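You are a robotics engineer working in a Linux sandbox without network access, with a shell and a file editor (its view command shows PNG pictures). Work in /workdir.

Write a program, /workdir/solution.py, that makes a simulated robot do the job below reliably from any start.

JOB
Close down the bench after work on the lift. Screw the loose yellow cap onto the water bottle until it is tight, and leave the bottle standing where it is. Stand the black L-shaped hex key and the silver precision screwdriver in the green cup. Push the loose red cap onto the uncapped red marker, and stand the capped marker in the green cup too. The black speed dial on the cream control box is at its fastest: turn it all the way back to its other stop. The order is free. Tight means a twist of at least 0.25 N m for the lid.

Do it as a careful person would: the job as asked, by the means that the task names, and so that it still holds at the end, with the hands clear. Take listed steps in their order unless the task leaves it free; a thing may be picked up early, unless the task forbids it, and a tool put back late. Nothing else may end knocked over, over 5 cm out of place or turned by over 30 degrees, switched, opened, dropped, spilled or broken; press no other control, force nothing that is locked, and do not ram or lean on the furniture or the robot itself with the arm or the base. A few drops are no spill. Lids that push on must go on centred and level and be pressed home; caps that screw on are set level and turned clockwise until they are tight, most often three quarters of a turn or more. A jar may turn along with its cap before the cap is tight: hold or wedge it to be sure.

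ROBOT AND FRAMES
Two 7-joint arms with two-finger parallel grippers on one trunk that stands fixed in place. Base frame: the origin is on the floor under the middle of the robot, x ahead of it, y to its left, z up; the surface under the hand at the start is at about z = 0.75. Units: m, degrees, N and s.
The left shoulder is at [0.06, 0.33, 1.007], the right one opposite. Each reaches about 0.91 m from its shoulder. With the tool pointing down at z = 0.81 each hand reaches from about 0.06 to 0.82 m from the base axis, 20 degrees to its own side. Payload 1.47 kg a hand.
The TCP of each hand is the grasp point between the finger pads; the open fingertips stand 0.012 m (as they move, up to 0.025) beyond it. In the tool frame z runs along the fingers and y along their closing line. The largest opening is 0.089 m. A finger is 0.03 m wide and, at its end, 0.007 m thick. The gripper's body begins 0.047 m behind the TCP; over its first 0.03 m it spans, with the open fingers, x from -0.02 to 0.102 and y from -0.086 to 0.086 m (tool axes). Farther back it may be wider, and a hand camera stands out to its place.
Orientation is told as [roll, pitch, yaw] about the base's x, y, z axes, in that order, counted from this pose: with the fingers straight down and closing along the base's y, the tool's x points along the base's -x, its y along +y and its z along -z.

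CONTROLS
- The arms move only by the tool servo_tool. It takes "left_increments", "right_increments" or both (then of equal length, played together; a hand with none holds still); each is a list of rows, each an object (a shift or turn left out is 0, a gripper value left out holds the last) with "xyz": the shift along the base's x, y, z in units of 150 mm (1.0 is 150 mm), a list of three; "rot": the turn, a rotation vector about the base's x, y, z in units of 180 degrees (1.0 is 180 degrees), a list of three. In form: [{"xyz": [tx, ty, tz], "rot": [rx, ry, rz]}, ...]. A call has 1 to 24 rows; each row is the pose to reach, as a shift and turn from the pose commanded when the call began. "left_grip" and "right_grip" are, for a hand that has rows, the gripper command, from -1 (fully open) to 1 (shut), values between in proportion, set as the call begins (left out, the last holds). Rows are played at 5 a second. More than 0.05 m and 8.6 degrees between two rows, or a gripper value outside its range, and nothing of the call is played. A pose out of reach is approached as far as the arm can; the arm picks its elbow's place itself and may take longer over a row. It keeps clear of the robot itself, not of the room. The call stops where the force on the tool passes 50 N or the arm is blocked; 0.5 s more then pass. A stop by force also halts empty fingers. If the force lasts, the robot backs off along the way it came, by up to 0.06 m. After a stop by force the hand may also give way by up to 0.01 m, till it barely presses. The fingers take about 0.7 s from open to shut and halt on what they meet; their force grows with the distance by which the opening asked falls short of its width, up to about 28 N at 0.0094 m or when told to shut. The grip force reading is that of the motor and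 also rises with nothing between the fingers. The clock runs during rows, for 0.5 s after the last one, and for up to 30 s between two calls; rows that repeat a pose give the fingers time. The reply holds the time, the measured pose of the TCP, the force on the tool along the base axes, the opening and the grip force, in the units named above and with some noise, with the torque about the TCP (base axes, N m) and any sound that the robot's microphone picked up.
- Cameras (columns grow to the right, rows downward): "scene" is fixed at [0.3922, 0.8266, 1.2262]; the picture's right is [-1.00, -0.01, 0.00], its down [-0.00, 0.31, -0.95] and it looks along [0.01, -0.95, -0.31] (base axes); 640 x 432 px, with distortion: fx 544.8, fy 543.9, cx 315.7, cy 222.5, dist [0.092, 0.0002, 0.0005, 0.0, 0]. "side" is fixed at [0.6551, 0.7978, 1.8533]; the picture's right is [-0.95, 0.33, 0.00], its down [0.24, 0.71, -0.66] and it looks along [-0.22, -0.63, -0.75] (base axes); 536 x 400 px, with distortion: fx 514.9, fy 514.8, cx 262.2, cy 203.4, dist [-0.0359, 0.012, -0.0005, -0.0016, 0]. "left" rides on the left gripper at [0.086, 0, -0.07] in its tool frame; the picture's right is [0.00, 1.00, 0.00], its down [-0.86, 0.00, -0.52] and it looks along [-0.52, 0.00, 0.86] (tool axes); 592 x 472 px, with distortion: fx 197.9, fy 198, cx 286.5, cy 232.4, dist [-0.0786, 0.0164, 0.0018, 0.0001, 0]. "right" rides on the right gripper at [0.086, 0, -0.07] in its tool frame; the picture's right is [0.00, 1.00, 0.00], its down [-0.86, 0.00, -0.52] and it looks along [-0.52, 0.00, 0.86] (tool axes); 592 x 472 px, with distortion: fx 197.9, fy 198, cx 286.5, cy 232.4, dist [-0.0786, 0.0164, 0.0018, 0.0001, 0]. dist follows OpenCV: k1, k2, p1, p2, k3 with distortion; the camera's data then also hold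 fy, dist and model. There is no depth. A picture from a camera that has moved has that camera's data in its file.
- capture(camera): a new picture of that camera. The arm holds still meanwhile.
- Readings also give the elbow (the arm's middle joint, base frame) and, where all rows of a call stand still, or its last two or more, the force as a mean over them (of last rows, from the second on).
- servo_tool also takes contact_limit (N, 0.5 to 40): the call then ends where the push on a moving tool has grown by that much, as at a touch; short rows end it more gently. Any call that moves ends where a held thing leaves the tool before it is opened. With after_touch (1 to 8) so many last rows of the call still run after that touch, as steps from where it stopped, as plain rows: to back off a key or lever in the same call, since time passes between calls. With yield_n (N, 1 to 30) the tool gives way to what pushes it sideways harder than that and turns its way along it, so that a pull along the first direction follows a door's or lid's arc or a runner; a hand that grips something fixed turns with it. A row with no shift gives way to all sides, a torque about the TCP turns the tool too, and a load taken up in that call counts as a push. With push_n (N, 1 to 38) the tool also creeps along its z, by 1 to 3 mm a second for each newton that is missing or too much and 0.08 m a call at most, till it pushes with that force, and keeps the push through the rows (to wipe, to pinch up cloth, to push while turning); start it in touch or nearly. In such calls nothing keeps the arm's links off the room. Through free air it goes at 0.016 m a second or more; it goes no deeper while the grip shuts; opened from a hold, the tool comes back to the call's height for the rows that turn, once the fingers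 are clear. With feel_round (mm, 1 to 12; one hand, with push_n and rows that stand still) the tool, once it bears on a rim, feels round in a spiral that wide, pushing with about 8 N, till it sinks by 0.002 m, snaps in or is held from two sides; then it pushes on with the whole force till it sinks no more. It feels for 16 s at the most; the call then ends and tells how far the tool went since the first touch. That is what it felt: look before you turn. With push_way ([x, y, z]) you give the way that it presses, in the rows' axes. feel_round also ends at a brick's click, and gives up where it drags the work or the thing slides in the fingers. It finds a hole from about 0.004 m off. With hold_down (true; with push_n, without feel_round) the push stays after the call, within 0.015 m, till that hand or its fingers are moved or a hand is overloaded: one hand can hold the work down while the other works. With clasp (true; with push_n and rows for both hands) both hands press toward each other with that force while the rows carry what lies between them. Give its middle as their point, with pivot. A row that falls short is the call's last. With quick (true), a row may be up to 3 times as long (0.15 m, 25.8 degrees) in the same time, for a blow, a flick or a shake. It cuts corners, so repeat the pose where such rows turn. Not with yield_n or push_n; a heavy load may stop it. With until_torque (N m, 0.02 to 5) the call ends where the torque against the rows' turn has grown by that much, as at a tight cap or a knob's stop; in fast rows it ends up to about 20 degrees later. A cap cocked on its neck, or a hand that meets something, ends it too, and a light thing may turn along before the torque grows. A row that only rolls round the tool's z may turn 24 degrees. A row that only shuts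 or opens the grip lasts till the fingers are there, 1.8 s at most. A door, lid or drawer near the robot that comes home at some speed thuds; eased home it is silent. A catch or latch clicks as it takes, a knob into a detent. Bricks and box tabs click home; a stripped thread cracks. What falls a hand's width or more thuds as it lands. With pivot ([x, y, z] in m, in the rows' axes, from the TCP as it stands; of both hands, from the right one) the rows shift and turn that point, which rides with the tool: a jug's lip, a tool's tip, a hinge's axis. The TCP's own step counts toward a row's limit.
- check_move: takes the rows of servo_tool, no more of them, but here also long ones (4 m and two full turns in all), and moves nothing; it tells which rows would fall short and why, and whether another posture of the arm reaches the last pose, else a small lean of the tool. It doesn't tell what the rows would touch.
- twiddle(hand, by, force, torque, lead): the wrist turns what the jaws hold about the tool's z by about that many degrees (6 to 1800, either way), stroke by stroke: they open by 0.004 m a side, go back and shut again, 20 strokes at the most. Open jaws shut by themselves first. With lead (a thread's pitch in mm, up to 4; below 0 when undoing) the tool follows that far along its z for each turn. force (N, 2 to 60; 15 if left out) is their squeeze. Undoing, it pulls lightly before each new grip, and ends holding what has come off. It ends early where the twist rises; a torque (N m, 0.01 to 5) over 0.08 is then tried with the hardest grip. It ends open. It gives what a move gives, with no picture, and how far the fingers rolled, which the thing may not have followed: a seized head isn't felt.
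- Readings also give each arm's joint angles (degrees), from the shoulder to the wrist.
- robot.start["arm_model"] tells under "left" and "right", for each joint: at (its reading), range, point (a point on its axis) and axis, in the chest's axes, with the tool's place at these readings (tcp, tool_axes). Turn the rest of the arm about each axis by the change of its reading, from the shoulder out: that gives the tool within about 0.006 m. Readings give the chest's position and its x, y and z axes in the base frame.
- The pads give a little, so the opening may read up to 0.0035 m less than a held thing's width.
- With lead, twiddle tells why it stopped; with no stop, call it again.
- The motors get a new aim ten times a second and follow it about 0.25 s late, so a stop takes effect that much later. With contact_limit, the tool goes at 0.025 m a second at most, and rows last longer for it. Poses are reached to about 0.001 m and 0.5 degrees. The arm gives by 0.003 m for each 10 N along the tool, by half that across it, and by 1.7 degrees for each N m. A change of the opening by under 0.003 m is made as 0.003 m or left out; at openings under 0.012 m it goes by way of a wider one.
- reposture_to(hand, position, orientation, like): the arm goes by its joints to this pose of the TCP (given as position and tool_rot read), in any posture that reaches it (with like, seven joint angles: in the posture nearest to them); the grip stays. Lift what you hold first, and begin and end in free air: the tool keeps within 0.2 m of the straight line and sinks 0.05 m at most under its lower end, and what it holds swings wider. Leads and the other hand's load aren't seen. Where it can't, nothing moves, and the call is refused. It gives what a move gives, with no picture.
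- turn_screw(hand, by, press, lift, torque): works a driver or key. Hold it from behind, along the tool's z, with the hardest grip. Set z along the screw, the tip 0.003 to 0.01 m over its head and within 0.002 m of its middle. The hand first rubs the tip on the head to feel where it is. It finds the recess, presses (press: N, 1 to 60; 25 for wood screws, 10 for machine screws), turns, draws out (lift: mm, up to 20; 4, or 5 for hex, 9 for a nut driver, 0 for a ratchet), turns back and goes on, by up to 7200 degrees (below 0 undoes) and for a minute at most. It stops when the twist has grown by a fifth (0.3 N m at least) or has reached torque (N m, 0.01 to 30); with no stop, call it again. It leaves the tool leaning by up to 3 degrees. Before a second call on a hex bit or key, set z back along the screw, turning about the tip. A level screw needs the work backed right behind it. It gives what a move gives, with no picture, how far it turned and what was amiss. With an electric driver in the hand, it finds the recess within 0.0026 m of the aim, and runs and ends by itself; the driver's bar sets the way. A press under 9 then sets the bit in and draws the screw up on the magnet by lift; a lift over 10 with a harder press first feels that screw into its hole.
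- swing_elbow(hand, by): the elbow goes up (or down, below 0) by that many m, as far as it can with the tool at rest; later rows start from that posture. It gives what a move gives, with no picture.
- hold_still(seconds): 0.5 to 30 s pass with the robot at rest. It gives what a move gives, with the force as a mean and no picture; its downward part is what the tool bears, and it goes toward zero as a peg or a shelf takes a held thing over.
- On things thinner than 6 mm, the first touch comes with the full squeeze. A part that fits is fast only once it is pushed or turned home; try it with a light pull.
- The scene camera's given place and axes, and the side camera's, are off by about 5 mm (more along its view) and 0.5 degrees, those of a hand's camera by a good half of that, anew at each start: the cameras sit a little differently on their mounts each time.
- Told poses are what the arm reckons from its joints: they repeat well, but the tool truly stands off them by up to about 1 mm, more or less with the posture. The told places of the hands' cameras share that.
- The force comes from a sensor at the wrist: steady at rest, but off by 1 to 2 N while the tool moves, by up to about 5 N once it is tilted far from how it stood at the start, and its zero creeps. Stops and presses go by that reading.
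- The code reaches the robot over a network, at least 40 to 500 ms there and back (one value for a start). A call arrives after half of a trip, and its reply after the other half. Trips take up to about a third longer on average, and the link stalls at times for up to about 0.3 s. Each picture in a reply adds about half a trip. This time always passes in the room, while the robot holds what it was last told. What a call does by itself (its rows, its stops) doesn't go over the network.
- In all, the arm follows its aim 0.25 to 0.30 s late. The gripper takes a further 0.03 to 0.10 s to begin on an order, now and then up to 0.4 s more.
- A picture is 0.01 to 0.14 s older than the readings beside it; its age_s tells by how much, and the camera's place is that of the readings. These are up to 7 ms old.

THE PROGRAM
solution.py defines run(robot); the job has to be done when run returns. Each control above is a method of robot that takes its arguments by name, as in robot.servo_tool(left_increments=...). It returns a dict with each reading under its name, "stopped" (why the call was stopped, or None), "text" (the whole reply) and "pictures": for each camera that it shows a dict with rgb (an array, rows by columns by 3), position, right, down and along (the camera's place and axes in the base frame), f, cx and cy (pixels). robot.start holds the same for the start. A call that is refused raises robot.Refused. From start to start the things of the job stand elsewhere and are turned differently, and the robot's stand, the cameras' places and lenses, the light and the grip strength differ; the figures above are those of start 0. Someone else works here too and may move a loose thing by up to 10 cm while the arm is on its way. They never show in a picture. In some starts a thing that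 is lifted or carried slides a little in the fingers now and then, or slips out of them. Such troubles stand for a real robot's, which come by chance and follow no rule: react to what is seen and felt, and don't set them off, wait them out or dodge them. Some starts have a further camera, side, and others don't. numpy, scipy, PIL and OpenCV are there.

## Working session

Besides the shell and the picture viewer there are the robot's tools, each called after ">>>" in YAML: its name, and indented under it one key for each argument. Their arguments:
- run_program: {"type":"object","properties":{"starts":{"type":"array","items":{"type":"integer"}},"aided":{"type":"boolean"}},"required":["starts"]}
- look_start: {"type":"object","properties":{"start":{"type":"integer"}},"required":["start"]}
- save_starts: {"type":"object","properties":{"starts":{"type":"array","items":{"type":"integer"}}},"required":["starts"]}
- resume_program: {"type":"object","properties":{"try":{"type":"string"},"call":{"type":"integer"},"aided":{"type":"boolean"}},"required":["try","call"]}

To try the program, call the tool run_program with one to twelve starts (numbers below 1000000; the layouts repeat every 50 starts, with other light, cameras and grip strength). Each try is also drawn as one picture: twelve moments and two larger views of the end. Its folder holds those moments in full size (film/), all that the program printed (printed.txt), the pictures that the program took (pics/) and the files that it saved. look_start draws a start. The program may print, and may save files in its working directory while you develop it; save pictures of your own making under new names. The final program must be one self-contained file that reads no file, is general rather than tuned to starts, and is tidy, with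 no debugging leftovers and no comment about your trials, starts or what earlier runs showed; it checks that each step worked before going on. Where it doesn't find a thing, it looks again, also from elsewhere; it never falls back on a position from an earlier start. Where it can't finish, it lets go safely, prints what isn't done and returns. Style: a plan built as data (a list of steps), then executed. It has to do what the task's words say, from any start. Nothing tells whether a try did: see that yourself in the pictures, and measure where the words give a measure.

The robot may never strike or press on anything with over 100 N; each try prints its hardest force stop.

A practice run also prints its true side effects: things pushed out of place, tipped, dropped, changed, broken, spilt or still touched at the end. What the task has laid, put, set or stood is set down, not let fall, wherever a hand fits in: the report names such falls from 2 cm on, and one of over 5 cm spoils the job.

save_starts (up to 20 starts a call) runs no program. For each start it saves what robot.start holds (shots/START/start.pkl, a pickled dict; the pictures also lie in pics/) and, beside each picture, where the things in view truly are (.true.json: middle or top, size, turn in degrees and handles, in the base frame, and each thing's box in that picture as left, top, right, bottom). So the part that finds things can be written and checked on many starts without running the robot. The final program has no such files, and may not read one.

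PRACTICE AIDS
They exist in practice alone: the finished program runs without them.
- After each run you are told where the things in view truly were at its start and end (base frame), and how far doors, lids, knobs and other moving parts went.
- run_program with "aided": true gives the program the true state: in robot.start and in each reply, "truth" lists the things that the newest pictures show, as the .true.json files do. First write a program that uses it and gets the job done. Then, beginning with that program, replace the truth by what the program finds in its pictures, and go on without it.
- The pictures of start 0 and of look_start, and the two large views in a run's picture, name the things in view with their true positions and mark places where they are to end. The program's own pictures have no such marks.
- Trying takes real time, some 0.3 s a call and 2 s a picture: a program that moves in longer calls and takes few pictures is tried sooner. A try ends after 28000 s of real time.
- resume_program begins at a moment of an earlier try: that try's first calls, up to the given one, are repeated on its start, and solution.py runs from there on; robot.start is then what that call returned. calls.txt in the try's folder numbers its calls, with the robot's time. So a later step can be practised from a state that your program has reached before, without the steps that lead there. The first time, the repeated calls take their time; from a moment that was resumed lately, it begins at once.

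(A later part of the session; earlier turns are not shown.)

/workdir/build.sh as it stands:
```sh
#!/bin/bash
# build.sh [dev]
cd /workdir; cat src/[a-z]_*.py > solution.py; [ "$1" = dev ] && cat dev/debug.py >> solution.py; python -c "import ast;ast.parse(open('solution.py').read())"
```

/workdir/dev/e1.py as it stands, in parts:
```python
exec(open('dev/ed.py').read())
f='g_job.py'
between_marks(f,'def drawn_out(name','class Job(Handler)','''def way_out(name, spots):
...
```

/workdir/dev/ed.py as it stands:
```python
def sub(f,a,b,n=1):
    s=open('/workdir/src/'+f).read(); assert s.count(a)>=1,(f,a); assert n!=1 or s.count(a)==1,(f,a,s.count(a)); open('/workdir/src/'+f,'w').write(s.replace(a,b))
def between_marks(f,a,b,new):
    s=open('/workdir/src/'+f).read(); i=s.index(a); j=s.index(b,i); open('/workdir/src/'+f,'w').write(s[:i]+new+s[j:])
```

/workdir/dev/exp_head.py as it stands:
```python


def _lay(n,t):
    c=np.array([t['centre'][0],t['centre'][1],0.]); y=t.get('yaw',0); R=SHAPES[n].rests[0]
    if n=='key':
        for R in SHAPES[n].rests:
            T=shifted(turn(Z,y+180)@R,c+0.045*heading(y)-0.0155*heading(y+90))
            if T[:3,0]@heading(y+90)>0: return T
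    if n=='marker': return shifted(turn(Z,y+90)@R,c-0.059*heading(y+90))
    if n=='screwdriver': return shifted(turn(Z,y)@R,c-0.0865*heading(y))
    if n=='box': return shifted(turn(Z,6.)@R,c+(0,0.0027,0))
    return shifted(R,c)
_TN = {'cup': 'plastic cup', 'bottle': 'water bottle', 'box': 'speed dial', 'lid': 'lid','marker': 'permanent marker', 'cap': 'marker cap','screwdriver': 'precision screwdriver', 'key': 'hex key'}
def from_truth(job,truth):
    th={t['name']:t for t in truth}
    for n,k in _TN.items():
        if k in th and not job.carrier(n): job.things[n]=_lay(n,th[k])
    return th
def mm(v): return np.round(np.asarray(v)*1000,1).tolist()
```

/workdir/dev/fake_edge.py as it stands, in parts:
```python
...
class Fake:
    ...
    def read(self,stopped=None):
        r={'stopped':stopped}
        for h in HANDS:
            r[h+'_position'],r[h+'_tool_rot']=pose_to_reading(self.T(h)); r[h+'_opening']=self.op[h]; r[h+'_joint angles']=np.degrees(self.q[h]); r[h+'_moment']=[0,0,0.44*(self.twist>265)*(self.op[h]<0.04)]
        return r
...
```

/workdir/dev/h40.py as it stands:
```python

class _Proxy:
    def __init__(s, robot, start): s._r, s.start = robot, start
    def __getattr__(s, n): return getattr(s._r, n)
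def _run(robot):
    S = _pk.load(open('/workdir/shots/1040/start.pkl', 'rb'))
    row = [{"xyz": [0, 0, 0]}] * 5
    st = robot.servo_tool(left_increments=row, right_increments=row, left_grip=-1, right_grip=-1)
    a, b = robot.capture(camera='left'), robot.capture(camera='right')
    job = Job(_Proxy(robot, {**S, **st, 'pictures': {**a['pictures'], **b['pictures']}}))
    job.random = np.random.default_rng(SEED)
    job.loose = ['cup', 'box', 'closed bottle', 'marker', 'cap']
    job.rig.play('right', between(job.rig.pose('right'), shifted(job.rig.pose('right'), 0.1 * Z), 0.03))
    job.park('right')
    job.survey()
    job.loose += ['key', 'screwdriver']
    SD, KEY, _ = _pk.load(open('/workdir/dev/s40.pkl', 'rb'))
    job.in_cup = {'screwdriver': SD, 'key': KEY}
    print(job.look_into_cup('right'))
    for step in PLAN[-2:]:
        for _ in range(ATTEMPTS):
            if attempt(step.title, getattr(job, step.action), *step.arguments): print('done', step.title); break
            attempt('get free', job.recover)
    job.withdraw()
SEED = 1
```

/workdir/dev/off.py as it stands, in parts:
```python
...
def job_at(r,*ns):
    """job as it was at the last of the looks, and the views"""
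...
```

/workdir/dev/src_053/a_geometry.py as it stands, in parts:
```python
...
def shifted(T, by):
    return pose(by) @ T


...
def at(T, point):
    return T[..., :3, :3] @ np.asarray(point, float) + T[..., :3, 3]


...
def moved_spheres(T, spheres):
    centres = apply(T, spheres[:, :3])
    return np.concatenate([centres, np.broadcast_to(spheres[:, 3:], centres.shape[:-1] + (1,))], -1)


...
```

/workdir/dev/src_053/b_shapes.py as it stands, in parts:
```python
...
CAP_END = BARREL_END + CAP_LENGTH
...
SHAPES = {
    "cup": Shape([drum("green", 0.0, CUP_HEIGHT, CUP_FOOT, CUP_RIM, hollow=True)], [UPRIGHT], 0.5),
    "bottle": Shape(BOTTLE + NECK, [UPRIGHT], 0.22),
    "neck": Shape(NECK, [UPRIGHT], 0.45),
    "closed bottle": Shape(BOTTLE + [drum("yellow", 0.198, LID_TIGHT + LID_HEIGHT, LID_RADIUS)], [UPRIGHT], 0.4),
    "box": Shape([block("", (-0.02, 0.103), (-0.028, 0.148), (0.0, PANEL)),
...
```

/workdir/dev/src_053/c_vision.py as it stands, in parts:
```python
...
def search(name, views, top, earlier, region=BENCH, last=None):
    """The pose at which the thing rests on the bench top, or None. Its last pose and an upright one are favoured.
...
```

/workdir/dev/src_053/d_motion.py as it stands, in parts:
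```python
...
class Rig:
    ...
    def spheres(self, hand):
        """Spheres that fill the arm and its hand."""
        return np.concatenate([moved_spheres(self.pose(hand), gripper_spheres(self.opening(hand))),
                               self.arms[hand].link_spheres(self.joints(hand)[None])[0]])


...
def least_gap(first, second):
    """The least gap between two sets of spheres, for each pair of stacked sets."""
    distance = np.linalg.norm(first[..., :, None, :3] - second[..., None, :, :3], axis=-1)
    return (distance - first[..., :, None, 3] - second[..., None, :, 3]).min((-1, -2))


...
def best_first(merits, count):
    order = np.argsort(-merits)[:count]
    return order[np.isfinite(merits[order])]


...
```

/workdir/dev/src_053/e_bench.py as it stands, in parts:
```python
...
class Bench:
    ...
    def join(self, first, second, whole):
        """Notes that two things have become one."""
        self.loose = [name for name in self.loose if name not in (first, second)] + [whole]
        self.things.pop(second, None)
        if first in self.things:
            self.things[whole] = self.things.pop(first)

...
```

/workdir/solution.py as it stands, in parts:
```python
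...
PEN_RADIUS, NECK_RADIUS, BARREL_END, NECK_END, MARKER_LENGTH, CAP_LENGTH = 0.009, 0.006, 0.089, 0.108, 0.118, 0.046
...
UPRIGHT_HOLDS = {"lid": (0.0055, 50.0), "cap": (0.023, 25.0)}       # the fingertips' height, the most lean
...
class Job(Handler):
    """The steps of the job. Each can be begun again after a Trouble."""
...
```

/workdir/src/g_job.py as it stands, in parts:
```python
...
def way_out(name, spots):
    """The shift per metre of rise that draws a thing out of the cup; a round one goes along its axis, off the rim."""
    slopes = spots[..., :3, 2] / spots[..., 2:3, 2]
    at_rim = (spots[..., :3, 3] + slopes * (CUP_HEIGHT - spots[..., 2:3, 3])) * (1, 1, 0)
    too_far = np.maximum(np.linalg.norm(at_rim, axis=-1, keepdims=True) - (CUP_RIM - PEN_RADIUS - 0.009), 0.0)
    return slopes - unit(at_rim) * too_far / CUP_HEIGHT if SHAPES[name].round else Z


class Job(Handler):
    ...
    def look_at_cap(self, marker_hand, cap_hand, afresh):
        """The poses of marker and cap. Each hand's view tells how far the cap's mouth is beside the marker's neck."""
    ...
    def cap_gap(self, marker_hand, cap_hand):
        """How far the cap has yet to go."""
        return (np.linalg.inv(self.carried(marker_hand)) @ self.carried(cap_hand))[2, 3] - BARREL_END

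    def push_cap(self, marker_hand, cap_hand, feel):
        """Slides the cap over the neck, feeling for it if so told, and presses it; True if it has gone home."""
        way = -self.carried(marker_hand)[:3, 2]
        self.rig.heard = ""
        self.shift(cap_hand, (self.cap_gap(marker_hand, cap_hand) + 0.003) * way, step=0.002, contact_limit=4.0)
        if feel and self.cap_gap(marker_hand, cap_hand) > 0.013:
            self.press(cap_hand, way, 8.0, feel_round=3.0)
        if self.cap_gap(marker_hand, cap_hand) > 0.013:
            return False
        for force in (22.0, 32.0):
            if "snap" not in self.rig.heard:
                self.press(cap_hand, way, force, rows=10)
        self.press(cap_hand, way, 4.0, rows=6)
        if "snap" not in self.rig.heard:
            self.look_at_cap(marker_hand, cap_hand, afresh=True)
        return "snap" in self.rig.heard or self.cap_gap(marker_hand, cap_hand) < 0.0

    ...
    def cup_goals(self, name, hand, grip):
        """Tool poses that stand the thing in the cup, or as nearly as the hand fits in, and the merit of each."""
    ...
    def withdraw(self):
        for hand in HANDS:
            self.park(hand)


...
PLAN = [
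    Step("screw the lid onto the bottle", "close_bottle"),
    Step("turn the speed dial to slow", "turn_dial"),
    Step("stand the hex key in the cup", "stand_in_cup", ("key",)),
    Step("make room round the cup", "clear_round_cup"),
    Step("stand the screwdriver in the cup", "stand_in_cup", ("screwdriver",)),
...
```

View /workdir/runs/057_start1040/film.png

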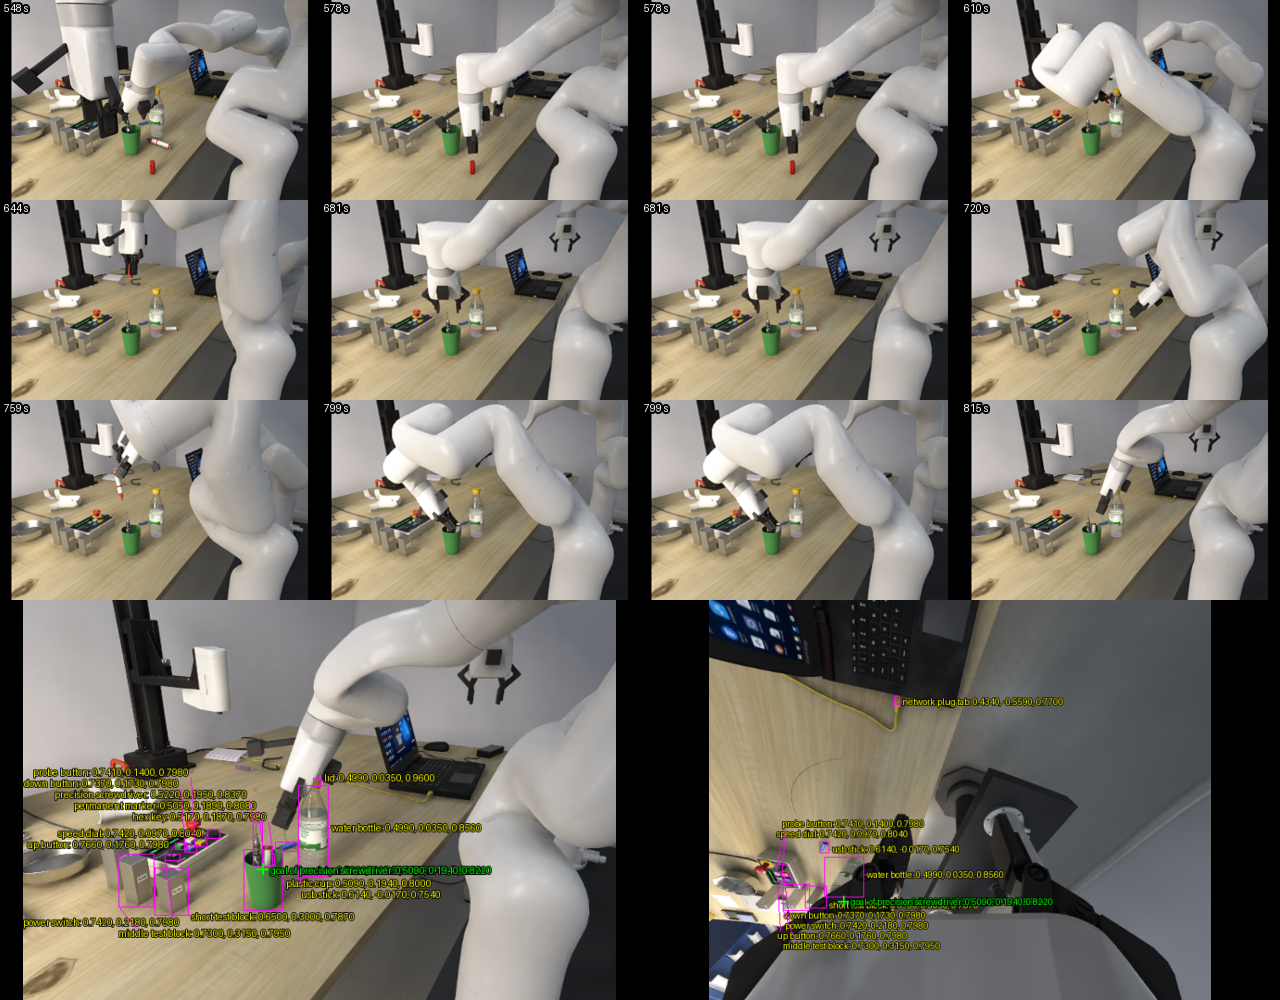

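```bash
cd /workdir; python3 - <<'E'
import glob,re
n=s=0
for f in sorted(glob.glob('runs/0[3-5]*/log.txt')):
    L=open(f).read().split('\n')
    for i,l in enumerate(L):
        if re.search(r'\d +push_cap',l):
            j=i+1
            while j<len(L) and not re.search(r'\d {1,2}(push_cap|keep_capped|TROUBLE|recover)',L[j]): j+=1
            blk='\n'.join(L[i:j+1]); n+=1; s+='snap' in blk
            if 'snap' not in blk or "'push_n': 32" in blk: print(f.split('/')[1],'snap' in blk,[x.strip()[10:].strip()[:60] for x in L[i+1:j+1] if 'gap' in x or 'keep' in x or 'TROUBLE' in x or 'frame' in x][:7], "32" if "'push_n': 32" in blk else '')
print(n,s)
E
```

```text
030_start19 True ['gap 35.8', 'gap 1.6', 'cap in marker frame [-0.3, 0.2, 87.7] [-0.034, 0.025, 0.999]', 'gap -1.3', 'keep_capped_marker right left'] 32
030_start21 False ['gap 36.3', 'gap 17.6', 'gap 17.6', 'cap in marker frame [-0.2, 0.8, 131.2] [0.01, 0.001, 1.0]', 'cap in marker frame [-0.2, -0.3, 125.3] [0.001, 0.003, 1.0]'] 
030_start28 False ['gap 36.4', 'gap 17.0', 'gap 17.0', 'cap in marker frame [0.9, -0.1, 131.4] [-0.011, 0.004, 1.0]', 'cap in marker frame [0.2, 0.2, 125.3] [-0.001, -0.004, 1.0]'] 
031_start52 False ['gap 35.9', 'gap 23.1', 'gap 23.1', 'cap in marker frame [0.5, -1.4, 127.4] [0.026, 0.037, 0.999]', 'cap in marker frame [-0.6, 0.2, 125.7] [-0.005, -0.0, 1.0]'] 
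031_start56 True ['gap 35.0', 'gap 1.2', 'cap in marker frame [-1.0, -0.8, 87.8] [0.033, 0.004, 0.999]', 'gap -1.2', 'keep_capped_marker right left'] 32
032_start50 False ['gap 35.9', 'gap 17.3', 'gap 17.3', 'cap in marker frame [-0.7, 0.3, 131.9] [0.024, -0.005, 1.0]', 'cap in marker frame [1.3, 0.1, 124.4] [-0.003, -0.002, 1.0]', 'cap in marker frame [0.1, 0.3, 125.1] [-0.003, -0.002, 1.0]'] 
032_start58 False ['gap 37.0', 'gap 16.0', 'gap 16.0', 'cap in marker frame [1.2, 0.7, 129.9] [-0.032, -0.002, 0.999', 'cap in marker frame [0.0, -1.0, 125.9] [-0.002, 0.006, 1.0]', 'cap in marker frame [-0.1, 0.6, 124.4] [-0.004, -0.005, 1.0]'] 
033_start65 False ['gap 36.7', 'gap 17.0', 'gap 17.0', 'cap in marker frame [0.2, -0.3, 130.2] [0.004, -0.003, 1.0]', 'cap in marker frame [0.2, 0.4, 125.3] [-0.004, -0.004, 1.0]'] 
034_start69 False ['gap 35.9', 'gap 18.3', 'gap 18.3', 'cap in marker frame [1.0, 0.6, 130.9] [0.007, 0.005, 1.0]', 'cap in marker frame [0.0, 0.3, 125.2] [0.004, -0.002, 1.0]'] 
035_start102 False ['gap 36.4', 'gap 16.0', 'gap 16.0', 'cap in marker frame [0.7, -0.1, 131.0] [-0.002, -0.001, 1.0]', 'cap in marker frame [-0.2, -0.3, 125.5] [0.004, -0.004, 1.0]'] 
035_start77 False ['gap 35.9', 'gap 17.0', 'gap 17.0', 'cap in marker frame [0.9, 0.6, 129.7] [0.062, -0.002, 0.998]', 'cap in marker frame [-0.1, -0.5, 125.4] [-0.002, -0.004, 1.0'] 
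036_start107 False ['gap 36.2', 'gap 17.1', 'gap 17.1', 'cap in marker frame [-0.0, 0.1, 130.6] [0.011, -0.004, 1.0]', 'cap in marker frame [-0.4, 0.1, 125.1] [-0.002, 0.002, 1.0]'] 
037_start116 False ['gap 35.8', 'gap 14.8', 'gap 14.8', 'cap in marker frame [0.4, -0.1, 130.9] [0.004, 0.01, 1.0]', 'cap in marker frame [-0.0, 0.8, 125.0] [-0.001, 0.003, 1.0]', 'cap in marker frame [-0.0, 0.9, 125.0] [-0.001, 0.003, 1.0]', 'cap in marker frame [0.1, -0.2, 125.0] [0.009, -0.005, 1.0]'] 
038_start111 False ['gap 36.2', 'gap 17.4', 'gap 17.4', 'cap in marker frame [-0.3, -0.5, 129.7] [0.052, 0.002, 0.999', 'cap in marker frame [-0.3, 0.3, 124.7] [0.004, 0.002, 1.0]'] 
045_start164 False ['gap 35.5', 'gap 18.2', 'gap 18.2', 'cap in marker frame [0.8, 0.2, 131.5] [-0.001, 0.001, 1.0]', 'cap in marker frame [-0.5, -0.1, 125.1] [0.001, -0.001, 1.0]'] 
045_start164 True ['gap 35.8', 'gap 18.5', 'gap -0.1', 'cap in marker frame [-0.4, -1.6, 87.2] [-0.005, -0.016, 1.0]', 'gap -1.8', 'keep_capped_marker right left'] 32
045_start83 False ['gap 35.9', 'gap 17.8', 'gap 17.8', 'cap in marker frame [0.2, -0.8, 130.5] [0.006, 0.01, 1.0]', 'cap in marker frame [-0.5, 0.9, 124.7] [0.002, -0.005, 1.0]', 'cap in marker frame [1.1, -0.2, 125.4] [-0.006, 0.003, 1.0]', 'cap in marker frame [-0.6, -0.3, 124.3] [0.002, -0.005, 1.0]'] 
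045_start86 False ['gap 36.0', 'gap 16.8', 'gap 16.8', 'cap in marker frame [0.5, 0.7, 131.2] [0.043, 0.0, 0.999]', 'cap in marker frame [-0.4, -0.6, 124.7] [-0.0, 0.007, 1.0]', 'cap in marker frame [0.4, 0.5, 124.8] [-0.002, -0.007, 1.0]'] 
046_start134 False ['gap 36.0', 'gap 16.7', 'gap 16.7', 'cap in marker frame [-0.0, -0.5, 131.0] [0.033, 0.002, 0.999', 'cap in marker frame [0.1, -0.1, 124.7] [0.006, -0.003, 1.0]'] 
046_start136 False ['gap 36.2', 'gap 18.5', 'gap 18.5', 'cap in marker frame [0.1, 3.4, 130.2] [0.047, 0.006, 0.999]', 'cap in marker frame [0.2, -0.1, 125.0] [0.003, -0.003, 1.0]'] 
046_start137 False ['gap 36.7', 'gap 16.9', 'gap 16.9', 'cap in marker frame [1.6, -0.3, 131.2] [0.03, 0.007, 1.0]', 'cap in marker frame [-0.5, 0.5, 125.9] [0.001, 0.0, 1.0]', 'cap in marker frame [0.0, -0.3, 124.1] [0.001, 0.0, 1.0]'] 
047_start157 False ['gap 36.5', 'gap 17.4', 'gap 17.4', 'cap in marker frame [0.3, 0.4, 130.5] [0.024, -0.008, 1.0]', 'cap in marker frame [0.4, -0.2, 125.4] [0.005, -0.002, 1.0]'] 
047_start160 True ['gap 36.0', 'gap 2.1', 'TROUBLE the marker is not to be seen in the hand'] 32
048_start165 False ['gap 35.6', 'gap 17.5', 'gap 17.5', 'cap in marker frame [0.0, 0.4, 131.4] [0.029, 0.014, 0.999]', 'cap in marker frame [0.4, -1.1, 125.0] [0.005, -0.002, 1.0]', 'cap in marker frame [0.2, 0.5, 124.5] [0.006, 0.0, 1.0]'] 
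048_start171 False ['gap 36.3', 'gap 16.9', 'gap 16.9', 'cap in marker frame [0.9, -0.1, 131.1] [-0.002, 0.0, 1.0]', 'cap in marker frame [0.1, 0.5, 124.9] [-0.002, 0.0, 1.0]'] 
049_start200 False ['gap 36.1', 'gap 17.2', 'gap 17.2', 'cap in marker frame [-0.4, 2.6, 130.8] [0.0, 0.005, 1.0]', 'cap in marker frame [0.9, -0.8, 124.4] [0.0, 0.005, 1.0]', 'cap in marker frame [-0.7, -0.3, 125.2] [0.005, -0.001, 1.0]', 'cap in marker frame [0.4, 0.0, 124.8] [-0.004, -0.006, 1.0]'] 
049_start200 False ['gap 35.8', 'gap 16.9', 'gap 16.5', 'gap 16.5', 'cap in marker frame [-0.4, -0.9, 120.1] [-0.004, 0.016, 1.0]', 'cap in marker frame [-0.0, -0.5, 125.6] [0.001, 0.005, 1.0]'] 
049_start200 False ['gap 35.8', 'gap 16.8', 'gap 16.8', 'gap 16.8', 'cap in marker frame [0.7, 2.6, 120.5] [-0.002, 0.005, 1.0]', 'cap in marker frame [-0.4, 0.5, 124.3] [0.003, -0.006, 1.0]'] 
049_start221 False ['gap 35.8', 'gap 19.2', 'gap 19.2', 'cap in marker frame [0.7, 1.2, 128.7] [-0.152, 0.008, 0.988]', 'cap in marker frame [0.1, -0.5, 125.3] [-0.002, 0.003, 1.0]'] 
052_start145 True ['gap 36.8', 'gap 1.0', 'keep_capped_marker left right'] 32
052_start91 False ['gap 35.3', 'gap 16.1', 'gap 16.1', 'cap in marker frame [0.6, 1.8, 129.9] [0.016, 0.009, 1.0]', 'cap in marker frame [0.5, -0.0, 125.5] [-0.002, 0.001, 1.0]'] 
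052_start95 False ['gap 36.1', 'gap 17.3', 'gap 17.3', 'cap in marker frame [0.5, 1.3, 130.6] [-0.008, 0.013, 1.0]', 'cap in marker frame [0.3, -0.0, 124.8] [-0.003, -0.004, 1.0]'] 
052_start95 False ['gap 35.7', 'gap 16.6', 'gap 15.8', 'gap 15.8', 'cap in marker frame [-1.3, -0.8, 120.9] [0.008, 0.026, 1.0]', 'cap in marker frame [-0.1, -0.4, 124.7] [0.001, -0.004, 1.0]'] 
052_start97 False ['gap 35.9', 'gap 17.7', 'gap 17.7', 'cap in marker frame [0.6, 0.6, 131.0] [-0.014, -0.008, 1.0]', 'cap in marker frame [-0.0, -0.2, 125.3] [0.002, 0.003, 1.0]'] 
174 145
```

```bash
cd /workdir; python3 - <<'E'
exec(open('dev/ed.py').read())
sub('g_job.py','''        if "snap" not in self.rig.heard:
            self.look_at_cap(marker_hand, cap_hand, afresh=True)
        return "snap" in self.rig.heard or self.cap_gap(marker_hand, cap_hand) < 0.0
''','''        if "snap" in self.rig.heard:
            return True
        marker, cap = self.look_at_cap(marker_hand, cap_hand, afresh=True)
        *aside, along = (np.linalg.inv(marker) @ cap)[:3, 3]
        return np.linalg.norm(aside) < 0.004 and along < BARREL_END
''')
s=open('dev/h40.py').read()
s=s.replace("    for step in PLAN[-2:]:\n","""    UPRIGHT_HOLDS['cap'] = (0.0045, 3.0)
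    keep = job.keep_capped_marker
    def keep2(*a):
        job.cup_merit = lambda *b: 0.0
        keep(*a); del job.cup_merit
    job.keep_capped_marker = keep2
    for step in PLAN[-2:]:
""").replace("SEED = 1","SEED = 2").replace("    job.withdraw()\n","")
open('dev/h42.py','w').write(s)
E
./build.sh dev; cat dev/h42.py >> solution.py
```

```text
(no output)
```

>>> resume_program:
  try: "053_start1040"
  call: 277
  aided: true

```text
start 1040: the program ran to its end; ended at 600 s after 33 calls; force stops 0; side effects: none; picture: runs/058_start1040/film.png
truly, at the start (base frame, m): water bottle middle [0.498, 0.034, 0.856], turned 170.0 degrees; hex key middle [0.479, 0.33, 0.752], turned -13.0 degrees; plastic cup middle [0.508, 0.198, 0.8], turned 138.0 degrees; permanent marker middle [0.449, 0.1, 0.759], turned -90.0 degrees; precision screwdriver middle [0.327, -0.073, 0.759], turned -73.0 degrees; speed dial middle [0.742, 0.097, 0.804], turned to 70.0 degrees (shut 0.0, open 70.0); marker cap middle [0.37, 0.261, 0.773], turned -90.0 degrees
truly, at the end (base frame, m): water bottle middle [0.499, 0.034, 0.856], turned 171.0 degrees; hex key middle [0.513, 0.191, 0.797], turned 94.0 degrees; plastic cup middle [0.508, 0.198, 0.8], turned 138.0 degrees; permanent marker middle [0.449, 0.1, 0.759], turned -90.0 degrees; precision screwdriver middle [0.521, 0.198, 0.837], turned -28.0 degrees; speed dial middle [0.742, 0.097, 0.804], turned to 0.0 degrees (shut 0.0, open 70.0); lid middle [0.499, 0.034, 0.96], turned -27.0 degrees; marker cap middle [0.37, 0.261, 0.773], turned -90.0 degrees; usb stick middle [0.614, -0.017, 0.754], turned -20.0 degrees; short test block middle [0.65, 0.3, 0.787], turned -93.0 degrees; probe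 button middle [0.741, 0.14, 0.798], slid to -0.0 (shut 0.0, open 0.003); down button middle [0.737, 0.173, 0.798], slid to -0.0 (shut 0.0, open 0.003); power switch middle [0.742, 0.218, 0.798], turned to 20.0 degrees (shut 0.0, open 20.0); cycle button middle [0.77, 0.143, 0.798], slid to -0.0 (shut 0.0, open 0.003); up button middle [0.766, 0.176, 0.798], slid to -0.0 (shut 0.0, open 0.003); jog box middle [0.778, 0.161, 0.773], turned -84.0 degrees
truly, parts that move: speed dial turns from 0 (shut) to 70 (open) degrees: 70 at the start, 0 to 70 on the way, 0 at the end; down button slides from 0 (shut) to 3 (open) mm: -0 at the start, -0 to -0 on the way, -0 at the end; power switch turns from 0 (shut) to 20 (open) degrees: 20 at the start, 20 to 20 on the way, 20 at the end; probe button slides from 0 (shut) to 3 (open) mm: -0 at the start, -0 to -0 on the way, -0 at the end; up button slides from 0 (shut) to 3 (open) mm: -0 at the start, -0 to -0 on the way, -0 at the end; cycle button slides from 0 (shut) to 3 (open) mm: -0 at the start, -0 to -0 on the way, -0 at the end; ctrl key slides from 0 (shut) to 2 (open) mm: -0 at the start, -0 to -0 on the way, -0 at the end; fn key slides from 0 (shut) to 2 (open) mm: -0 at the start, -0 to -0 on the way, -0 at the end
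['screwdriver', 'key']
        ~~~~~~~~~~~~~^^^^^^^^^^^^^^^^^^
  File "solution.py", line 2507, in w
    try: r = f(s, *a, **k)
             ~^^^^^^^^^^^^
  File "solution.py", line 1574, in close_in
    last, views = self.things[name], [self.look(hand)]
                                      ~~~~~~~~~^^^^^^
  File "solution.py", line 1202, in look
    return self.view(*self.stance(hand, self.rig.picture(hand)))
                      ~~~~~~~~~~~^^^^^^^^^^^^^^^^^^^^^^^^^^^^^^
  File "solution.py", line 2522, in _stance2
    _pk.dump(dict(job=d, state={k: v for k, v in s.rig.state.items() if k not in ('pictures', 'text')}, stance=r, truth=dict(_D['truth'])), open('s%03d.pkl' % n, 'wb'))
    ~~~~~~~~^^^^^^^^^^^^^^^^^^^^^^^^^^^^^^^^^^^^^^^^^^^^^^^^^^^^^^^^^^^^^^^^^^^^^^^^^^^^^^^^^^^^^^^^^^^^^^^^^^^^^^^^^^^^^^^^^^^^^^^^^^^^^^^^^^^^^^^^^^^^^^^^^^^^^^^^^^^^
AttributeError: Can't get local object '_run.<locals>.keep2'
```

```bash
cd /workdir; cat runs/058_start1040/log.txt | cut -c1-190 | grep -v "refit \|check\|found" | tail -70
```

```text
  4   559 survey
 13   571    . repost l None [0.0, 0.0, 0.0, -0.0, -0.0, 0.0, 0.0]
 19   577    . repost r None [2.0, -0.0, -2.0, 0.0, 0.0, 0.0, -0.0]
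 22   579   clutter 3653 top [[1.18, 0.51], [0.34, 0.8], [0.31, 0.8], [0.3, 0.4], [0.31, -0.49], [0.31, -0.57], [1.03, -0.57], [1.12, -0.52], [1.2, -0.46], [1.2, 0.38]]
 27   594 in cup screwdriver sure 0.82 at [524.0, 201.0, 839.0] err [3.5, 2.5, 2.4] tilt 7/90
 27   594 in cup key sure 0.55 at [513.0, 190.0, 796.0] err [0.0, -0.8, -0.6] tilt 26/115
 27   594 cap_marker
 27   594  take marker
 29   600   close_in right marker
 30   600    CRASH Traceback (most recent call last):
  File "solution.py", line 2507, in w
    try: r = f(s, *a, **k)
             ~^^^^^^^^^^^^
  File "solution.py", line 1574, in close_in
    last, views = self.things[name], [self.look(hand)]
                                      ~~~~~~~~~^^^^^^
  File "solution.py", line 1202, in look
    return self.view(*self.stance(hand, self.rig.picture(hand)))
                      ~~~~~~~~~~~^^^^^^^^^^^^^^^^^^^^^^^^^^^^^^
  File "solution.py", line 2522, in _stance2
    _pk.dump(dict(job=d, state={k: v for k, v in s.rig.state.items() if k not in ('pictures', 'text')}, stance=r, truth=dict(_D['truth'])), open('s%03d.pkl' % n, 'wb'))
    ~~~~~~~~^^^^^^^^^^^^^^^^^^^^^^^^^^^^^^^^^^^^^^^^^^^^^^^^^^^^^^^^^^^^^^^^^^^^^^^^^^^^^^^^^^^^^^^^^^^^^^^^^^^^^^^^^^^^^^^^^^^^^^^^^^^^^^^^^^^^^^^^^^^^^^^^^^^^^^^^^^^^
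AttributeError: Can't get local object '_run.<locals>.keep2'

 30   600 Traceback (most recent call last):
  File "solution.py", line 2551, in run
    try: _run(robot)
         ~~~~^^^^^^^
  File "solution.py", line 2588, in _run
    if attempt(step.title, getattr(job, step.action), *step.arguments): print('done', step.title); break
       ~~~~~~~^^^^^^^^^^^^^^^^^^^^^^^^^^^^^^^^^^^^^^^^^^^^^^^^^^^^^^^^
  File "solution.py", line 2414, in attempt
    action(*arguments)
    ~~~~~~^^^^^^^^^^^^
  File "solution.py", line 2507, in w
    try: r = f(s, *a, **k)
             ~^^^^^^^^^^^^
  File "solution.py", line 2168, in cap_marker
    marker_hand, cap_hand = self.take_marker_and_cap()
                            ~~~~~~~~~~~~~~~~~~~~~~~~^^
  File "solution.py", line 2164, in take_marker_and_cap
    self.take(name, [hand])
    ~~~~~~~~~^^^^^^^^^^^^^^
  File "solution.py", line 2507, in w
    try: r = f(s, *a, **k)
             ~^^^^^^^^^^^^
  File "solution.py", line 1663, in take
    taken = self.close_in(hand, name, grip) and self.grip(hand, name)
            ~~~~~~~~~~~~~^^^^^^^^^^^^^^^^^^
  File "solution.py", line 2507, in w
    try: r = f(s, *a, **k)
             ~^^^^^^^^^^^^
  File "solution.py", line 1574, in close_in
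    last, views = self.things[name], [self.look(hand)]
                                      ~~~~~~~~~^^^^^^
  File "solution.py", line 1202, in look
    return self.view(*self.stance(hand, self.rig.picture(hand)))
                      ~~~~~~~~~~~^^^^^^^^^^^^^^^^^^^^^^^^^^^^^^
  File "solution.py", line 2522, in _stance2
    _pk.dump(dict(job=d, state={k: v for k, v in s.rig.state.items() if k not in ('pictures', 'text')}, stance=r, truth=dict(_D['truth'])), open('s%03d.pkl' % n, 'wb'))
    ~~~~~~~~^^^^^^^^^^^^^^^^^^^^^^^^^^^^^^^^^^^^^^^^^^^^^^^^^^^^^^^^^^^^^^^^^^^^^^^^^^^^^^^^^^^^^^^^^^^^^^^^^^^^^^^^^^^^^^^^^^^^^^^^^^^^^^^^^^^^^^^^^^^^^^^^^^^^^^^^^^^^
AttributeError: Can't get local object '_run.<locals>.keep2'

 30   600 END wall 36 cpu 10
```

```bash
cd /workdir; python3 - <<'E'
s=open('dev/h42.py').read()
a=s.index("    keep = job.keep"); b=s.index("    for step in PLAN[-2:]")
s=s[:a]+"    Job.cup_merit = lambda *b: 0.0\n"+s[b:]
open('dev/h42.py','w').write(s)
E
./build.sh dev; cat dev/h42.py >> solution.py
```

```text
(no output)
```

>>> resume_program:
  try: "053_start1040"
  call: 277
  aided: true

```text
start 1040: the program ran to its end; ended at 1135 s after 337 calls; force stops 0; side effects: none; picture: runs/059_start1040/film.png
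truly, at the start (base frame, m): water bottle middle [0.498, 0.034, 0.856], turned 170.0 degrees; hex key middle [0.479, 0.33, 0.752], turned -13.0 degrees; plastic cup middle [0.508, 0.198, 0.8], turned 138.0 degrees; permanent marker middle [0.449, 0.1, 0.759], turned -90.0 degrees; precision screwdriver middle [0.327, -0.073, 0.759], turned -73.0 degrees; speed dial middle [0.742, 0.097, 0.804], turned to 70.0 degrees (shut 0.0, open 70.0); marker cap middle [0.37, 0.261, 0.773], turned -90.0 degrees
truly, at the end (base frame, m): water bottle middle [0.499, 0.034, 0.856], turned 171.0 degrees; hex key middle [0.505, 0.185, 0.798], turned 107.0 degrees; plastic cup middle [0.505, 0.189, 0.8], turned 149.0 degrees; permanent marker middle [0.526, 0.196, 0.836], turned -63.0 degrees; precision screwdriver middle [0.488, 0.184, 0.836], turned -172.0 degrees; speed dial middle [0.742, 0.097, 0.804], turned to 0.0 degrees (shut 0.0, open 70.0); lid middle [0.499, 0.034, 0.96], turned -27.0 degrees; marker cap middle [0.515, 0.202, 0.784], turned 127.0 degrees; usb stick middle [0.614, -0.017, 0.754], turned -20.0 degrees; short test block middle [0.65, 0.3, 0.787], turned -93.0 degrees; probe button middle [0.741, 0.14, 0.798], slid to -0.0 (shut 0.0, open 0.003); down button middle [0.737, 0.173, 0.798], slid to -0.0 (shut 0.0, open 0.003); power switch middle [0.742, 0.218, 0.798], turned to 20.0 degrees (shut 0.0, open 20.0); cycle button middle [0.77, 0.143, 0.798], slid to -0.0 (shut 0.0, open 0.003); up button middle [0.766, 0.176, 0.798], slid to -0.0 (shut 0.0, open 0.003); emergency stop middle [0.801, 0.103, 0.815], slid to 0.0 (shut 0.0, open 0.007)
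truly, parts that move: speed dial turns from 0 (shut) to 70 (open) degrees: 70 at the start, 0 to 70 on the way, 0 at the end; down button slides from 0 (shut) to 3 (open) mm: -0 at the start, -0 to -0 on the way, -0 at the end; power switch turns from 0 (shut) to 20 (open) degrees: 20 at the start, 20 to 20 on the way, 20 at the end; probe button slides from 0 (shut) to 3 (open) mm: -0 at the start, -0 to -0 on the way, -0 at the end; up button slides from 0 (shut) to 3 (open) mm: -0 at the start, -0 to -0 on the way, -0 at the end; cycle button slides from 0 (shut) to 3 (open) mm: -0 at the start, -0 to -0 on the way, -0 at the end; ctrl key slides from 0 (shut) to 2 (open) mm: -0 at the start, -0 to -0 on the way, -0 at the end; fn key slides from 0 (shut) to 2 (open) mm: -0 at the start, -0 to -0 on the way, -0 at the end
['screwdriver', 'key']
push the cap onto the marker: as they now sit in the fingers, cap and marker can't meet here
push the cap onto the marker: the cap does not go home
done push the cap onto the marker
stand the marker in the cup: the capped marker does not go down into the cup
done stand the marker in the cup
```

```bash
cd /workdir; cat runs/059_start1040/log.txt | cut -c1-190 | grep -v "refit \|check\|found" | tail -70
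```

```text
155   797   cap in marker frame [-4.4, -2.4, 48.6] [0.043, -0.124, 0.991]
155   797  gap -40.4
158   801  load marker match 0.78 at [528.0, -248.0, 980.0] err [-0.1, 1.8, 2.7] tilt 68/66 grip [-43.1, 0.4, 12.7] [0.98, -0.0, 0.18]
158   801  load cap match 0.79 at [508.0, -170.0, 1025.0] err [-7.4, -5.2, -4.6] tilt 59/78 grip [-23.7, 0.3, -7.4] [0.96, 0.03, -0.28]
158   801  cap in marker frame [2.5, 7.6, 129.7] [-0.365, 0.189, 0.912]
161   804  cap in marker frame [0.4, -0.3, 125.8] [0.001, 0.0, 1.0]
162   805  push_cap right left
162   805   gap 35.6
163   810   gap -1.1
163   810   gap -1.1
164   813     . l 10 rows {'push_n': 22.0, 'push_way': [0.3, -0.87, -0.38]} -> [538.1, -223.8, 996.8] op 19.5 F [-0.5, 8.2, 4.9] M [0.04, 0.04, -0.12] None  []
165   816     . l 10 rows {'push_n': 32.0, 'push_way': [0.3, -0.87, -0.38]} -> [547.3, -250.1, 988.2] op 19.5 F [-8.6, 20.0, 9.4] M [-0.25, -0.06, -0.17] None  []
166   817     . l 6 rows {'push_n': 4.0, 'push_way': [0.3, -0.87, -0.38]} -> [543.6, -240.4, 989.3] op 19.5 F [0.0, 8.0, 4.6] M [-0.19, -0.1, 0.17] None  []
168   817   load marker match 0.79 at [529.0, -258.0, 981.0] err [1.7, -1.9, 6.8] tilt 58/66 grip [-45.4, 0.7, 17.9] [1.0, -0.0, -0.0]
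168   817   load cap match 0.78 at [533.0, -241.0, 987.0] err [-5.1, -12.6, -7.4] tilt 68/77 grip [-23.0, 0.5, -4.5] [0.96, 0.03, -0.28]
168   817   cap in marker frame [-9.9, 1.5, 52.2] [0.008, -0.189, 0.982]
168   817  gap -36.8
171   821  load marker match 0.80 at [528.0, -250.0, 981.0] err [0.1, 1.4, 2.9] tilt 63/63 grip [-44.2, 0.7, 15.4] [0.99, -0.0, 0.1]
171   821  load cap match 0.78 at [520.0, -177.0, 1032.0] err [5.6, -8.7, -0.8] dyaw 161.1 grip [-13.0, 1.0, 15.2] [0.8, 0.01, -0.59]
171   821  cap in marker frame [-22.4, 19.9, 124.7] [0.294, -0.244, 0.924]
174   824  cap in marker frame [-0.3, -0.1, 124.3] [-0.003, 0.001, 1.0]
175   825  push_cap right left
175   825   gap 36.3
176   830     . l 21 rows {'contact_limit': 4.0} -> [507.9, -203.9, 1003.5] op 19.5 F [-0.4, 0.1, -0.3] M [-0.07, -0.16, 0.1] stopped in row 18 (left hand): the force  []
176   830   gap 7.0
176   830   gap 7.0
177   832     . l 10 rows {'push_n': 22.0, 'push_way': [0.29, -0.84, -0.45]} -> [514.7, -216.0, 998.6] op 19.5 F [-8.4, 15.4, 8.0] M [0.01, -0.14, 0.15] None  []
178   835     . l 10 rows {'push_n': 32.0, 'push_way': [0.29, -0.84, -0.45]} -> [521.2, -236.1, 988.7] op 19.5 F [-11.7, 20.3, 9.2] M [-0.32, -0.27, 0.14] None snap []
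179   837     . l 6 rows {'push_n': 4.0, 'push_way': [0.29, -0.84, -0.45]} -> [517.8, -226.4, 991.2] op 19.5 F [-3.6, 8.0, 3.2] M [-0.17, -0.22, 0.36] None  []
179   837  keep_capped_marker right left
181   837   load marker match 0.64 at [530.0, -257.0, 982.0] err [0.0, 1.6, 5.6] tilt 60/63 grip [-42.6, 0.3, 17.1] [1.0, -0.0, 0.04]
181   837   load cap match 0.73 at [520.0, -220.0, 998.0] err [2.6, -5.9, -1.0] tilt 63/62 grip [-9.7, 1.5, 12.2] [0.83, 0.01, -0.55]
183   841 stand_in_cup capped marker
183   841  aim_over_cup left
195   869   load capped marker match 0.53 at [523.0, 174.0, 1012.0] err [3.1, -0.4, 6.9] tilt 9/9 grip [-73.7, -0.6, 52.6] [0.85, 0.02, -0.53]
198   877   NO ROUTE left 0
198   877  set_down left
203   892     . l 16 rows {'contact_limit': 3.0} -> [542.8, -274.4, 780.0] op 19.5 F [0.7, -0.7, 0.1] M [0.02, 0.01, 0.02] stopped in row 11 (left hand): the force  []
206   895  take capped marker
212   917   close_in right capped marker
219   926     . r 1 rows {'right_grip': 1.0} -> [612.8, -324.3, 782.1] op 17.5 F [0.2, 0.7, 1.0] M [-0.03, 0.03, 0.04] None  []
220   928  aim_over_cup right
228   945   load capped marker match 0.70 at [544.0, 202.0, 1016.0] err [0.3, 1.1, -1.1] tilt 6/173 grip [-22.3, 1.1, 9.2] [0.73, -0.02, 0.68]
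231   949    . r 24 rows {'contact_limit': 3.0} -> [525.7, 199.8, 1044.4] op 17.5 F [0.4, -0.4, 0.9] M [0.02, 0.12, 0.04] stopped in row 7 (right hand): the force  []
231   949  foot [25.0, 0.0] height 155.9 False snags 0
232   950  aim_over_cup right
242   967   load capped marker match 0.73 at [542.0, 183.0, 1016.0] err [0.1, 1.1, -1.2] tilt 9/170 grip [-22.1, 1.1, 9.4] [0.74, -0.01, 0.68]
245   972    . r 24 rows {'contact_limit': 3.0} -> [522.5, 184.9, 1014.0] op 17.5 F [0.8, -0.1, 1.4] M [-0.01, 0.17, 0.0] stopped in row 13 (right hand): the forc  []
245   972  foot [23.0, -2.0] height 126.0 False snags 1
246   974  aim_over_cup right
256   991   load capped marker match 0.73 at [525.0, 210.0, 1016.0] err [-0.6, 0.7, -1.4] tilt 4/175 grip [-22.0, 0.6, 9.3] [0.73, -0.01, 0.68]
259   995    . r 24 rows {'contact_limit': 3.0} -> [505.0, 211.9, 1044.6] op 17.5 F [0.6, -0.4, 1.3] M [0.01, 0.13, 0.04] stopped in row 6 (right hand): the force  []
259   995  foot [13.0, 5.0] height 157.2 False snags 2
260   996  TROUBLE the capped marker does not go down into the cup
260   996 recover
260   996 stand_in_cup capped marker
260   996  aim_over_cup right
270  1015   load capped marker match 0.77 at [564.0, 218.0, 1015.0] err [-1.2, 0.2, -0.9] tilt 15/163 grip [-21.3, 1.0, 7.9] [0.73, -0.01, 0.69]
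273  1021    . r 24 rows {'contact_limit': 3.0} -> [540.8, 210.5, 992.6] op 17.5 F [0.8, -0.4, 0.0] M [0.02, 0.14, 0.03] stopped in row 18 (right hand): the forc  []
273  1021  foot [23.0, 1.0] height 105.1 False snags 3
274  1023  aim_over_cup right
284  1042   load capped marker match 0.78 at [552.0, 177.0, 1015.0] err [-0.9, 1.6, -1.5] tilt 18/161 grip [-22.3, 0.8, 10.0] [0.78, -0.0, 0.62]
288  1053    . r 12 rows {'contact_limit': 3.0} -> [515.5, 197.0, 895.5] op 17.5 F [0.5, 0.0, 0.7] M [0.0, 0.18, -0.01] stopped in row 12 (right hand): the forc  []
288  1053  foot [5.0, 9.0] height 8.5 True snags 4
298  1073   in cup capped marker sure 0.05 at [525.0, 195.0, 829.0] err [-0.6, -1.1, -7.0] tilt 13/165
298  1073   in cup screwdriver sure 0.84 at [527.0, 195.0, 839.0] err [39.5, 10.8, 3.3] tilt 8/109
298  1073   in cup key sure 0.31 at [495.0, 185.0, 798.0] err [-10.0, -0.2, 0.4] tilt 18/112
298  1073   survey
334  1135     clutter 3586 top [[1.18, 0.51], [0.34, 0.79], [0.31, 0.79], [0.3, 0.4], [0.31, -0.5], [0.31, -0.57], [1.03, -0.57], [1.12, -0.52], [1.2, -0.46], [1.2, 0.38]]
334  1135 END wall 542 cpu 68
```

```bash
cd /workdir; cat > dev/q43.py <<'E'
exec(open('dev/off.py').read())
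for n in (228,242,256,270):
    job,_=job_at('059_start1040',n); name,grip=job.held['right']; sh=SHAPES[name]; cup=job.things['cup']
    goals,merits=job.cup_goals(name,'right',grip); ok=best_first(merits,2000)
    spots=np.linalg.inv(cup)@goals[ok]@grip
    way=[moved_spheres(shifted(spots,r*way_out(name,spots)),sh.spheres[::2]) for r in np.arange(0,0.19,0.01)]
    g={}
    for o,T in job.in_cup.items():
        s=moved_spheres(T,SHAPES[o].spheres); g[o]=np.min([least_gap(w,s[s[:,2]>0.012]) for w in way],0)
    print(n,'feasible',len(ok),'clear of sd',(g['screwdriver']>0.001).sum(),'clear of both',((g['screwdriver']>0.001)&(g['key']>0.001)).sum(),'sd',mm(job.in_cup['screwdriver'][:3,3]),job.in_cup['screwdriver'][:3,2].round(2),'snags',len(job.snags))
    idx=list(range(0,18,3))+list(np.flatnonzero(g['screwdriver']>0.001)[:3])
    for k in idx:
        if k<len(ok): print('  ',k,'%.2f'%merits[ok[k]],'foot',mm(at(spots[k],(0,0,CAP_END))[:2]),'top',mm(spots[k][:2,3]),'sd %.0f key %.0f'%(1e3*g['screwdriver'][k],1e3*g['key'][k]))
E
python3 dev/q43.py
python3 - <<'E'
import glob,re,collections
c=collections.Counter(); rows=[]
for f in sorted(glob.glob('runs/04[4-9]*/log.txt')+glob.glob('runs/05[0-2]*/log.txt')):
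    t=open(f).read()
    if 'stand_in_cup capped marker' not in t: continue
    a,b=t.split('stand_in_cup capped marker',1); m=re.findall(r'in cup screwdriver.*tilt (\d+)/(\S+)',a)
    n=b.count('aim_over_cup'); c[n]+=1
    if n>1 or (m and int(m[-1][0])<6): rows.append((f.split('/')[1],n,m[-1] if m else None))
print(c); print(rows)
E
```

```text
228 feasible 43 clear of sd 0 clear of both 0 sd [16.8, 13.8, 3.5] [-0.01 -0.13  0.99] snags 0
   0 -0.17 foot [10.4, 9.5] top [25.4, -3.1] sd -14 key 9
   3 -0.50 foot [10.4, -8.8] top [17.8, -2.5] sd -13 key 10
   6 -0.60 foot [8.6, 4.1] top [20.6, -0.4] sd -15 key 8
   9 -0.72 foot [5.5, 2.1] top [23.1, -2.0] sd -13 key 6
   12 -0.85 foot [7.0, 6.0] top [18.9, -2.7] sd -14 key 6
   15 -1.05 foot [5.6, 12.5] top [20.7, -5.2] sd -14 key 4
242 feasible 46 clear of sd 0 clear of both 0 sd [16.8, 13.8, 3.5] [-0.01 -0.13  0.99] snags 1
   0 -3.25 foot [7.2, 12.2] top [26.8, -9.2] sd -13 key 6
   3 -3.92 foot [12.7, -6.2] top [24.4, 3.3] sd -13 key 12
   6 -4.17 foot [3.9, -8.1] top [11.9, -0.6] sd -10 key 4
   9 -4.55 foot [7.5, -3.4] top [27.3, 3.9] sd -14 key 9
   12 -4.67 foot [9.2, -4.8] top [20.3, -2.3] sd -12 key 10
   15 -4.81 foot [3.8, 13.7] top [28.2, -2.0] sd -16 key 3
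256 feasible 31 clear of sd 0 clear of both 0 sd [16.8, 13.8, 3.5] [-0.01 -0.13  0.99] snags 2
   0 -6.46 foot [-5.3, -12.5] top [30.5, 8.9] sd -15 key 2
   3 -8.22 foot [7.9, 5.1] top [24.3, -4.8] sd -12 key 8
   6 -8.49 foot [10.2, 7.6] top [20.7, -3.1] sd -14 key 9
   9 -8.72 foot [5.3, -8.0] top [27.0, -1.3] sd -11 key 8
   12 -9.31 foot [8.4, -3.5] top [24.7, 0.6] sd -13 key 9
   15 -9.54 foot [5.5, -3.3] top [21.3, -2.6] sd -12 key 7
270 feasible 42 clear of sd 0 clear of both 0 sd [16.8, 13.8, 3.5] [-0.01 -0.13  0.99] snags 3
   0 -7.23 foot [6.4, 8.5] top [23.6, -7.8] sd -12 key 6
   3 -8.04 foot [-7.9, -10.4] top [31.1, 5.3] sd -14 key 0
   6 -8.40 foot [1.5, 3.2] top [27.5, -4.4] sd -12 key 3
   9 -9.28 foot [-11.6, 0.0] top [29.7, -2.5] sd -12 key -5
   12 -9.86 foot [9.0, 8.6] top [19.1, -6.1] sd -12 key 8
   15 -10.66 foot [-8.2, 5.9] top [28.0, 0.8] sd -15 key -6
Counter({1: 56, 2: 6, 5: 1, 77: 1, 3: 1})
[('045_start164', 5, ('23', '77')), ('045_start176', 1, ('3', '90')), ('045_start83', 77, None), ('046_start133', 1, ('2', '90')), ('046_start136', 3, ('3', '90')), ('046_start137', 1, ('3', '90')), ('046_start83', 2, ('3', '90')), ('047_start152', 2, ('3', '90')), ('047_start153', 1, ('4', '90')), ('047_start159', 1, ('3', '90')), ('047_start161', 1, ('4', '90')), ('048_start162', 1, ('3', '90')), ('048_start166', 1, ('2', '90')), ('048_start167', 1, ('3', '90')), ('048_start168', 2, ('22', '77')), ('048_start169', 1, ('3', '90')), ('048_start170', 1, ('5', '90')), ('048_start171', 1, ('3', '90')), ('048_start172', 1, ('2', '88')), ('049_start174', 1, ('3', '90')), ('049_start175', 2, ('12', '86')), ('049_start178', 1, ('4', '90')), ('049_start203', 1, ('3', '90')), ('049_start217', 1, ('4', '83')), ('049_start219', 1, ('4', '90')), ('049_start221', 1, ('4',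 '85')), ('052_start145', 1, ('2', '90')), ('052_start195', 1, ('1', '90')), ('052_start93', 2, ('3', '90')), ('052_start95', 1, ('3', '90')), ('052_start96', 2, ('2', '90')), ('052_start98', 1, ('3', '90')), ('052_start99', 1, ('3', '90'))]
```

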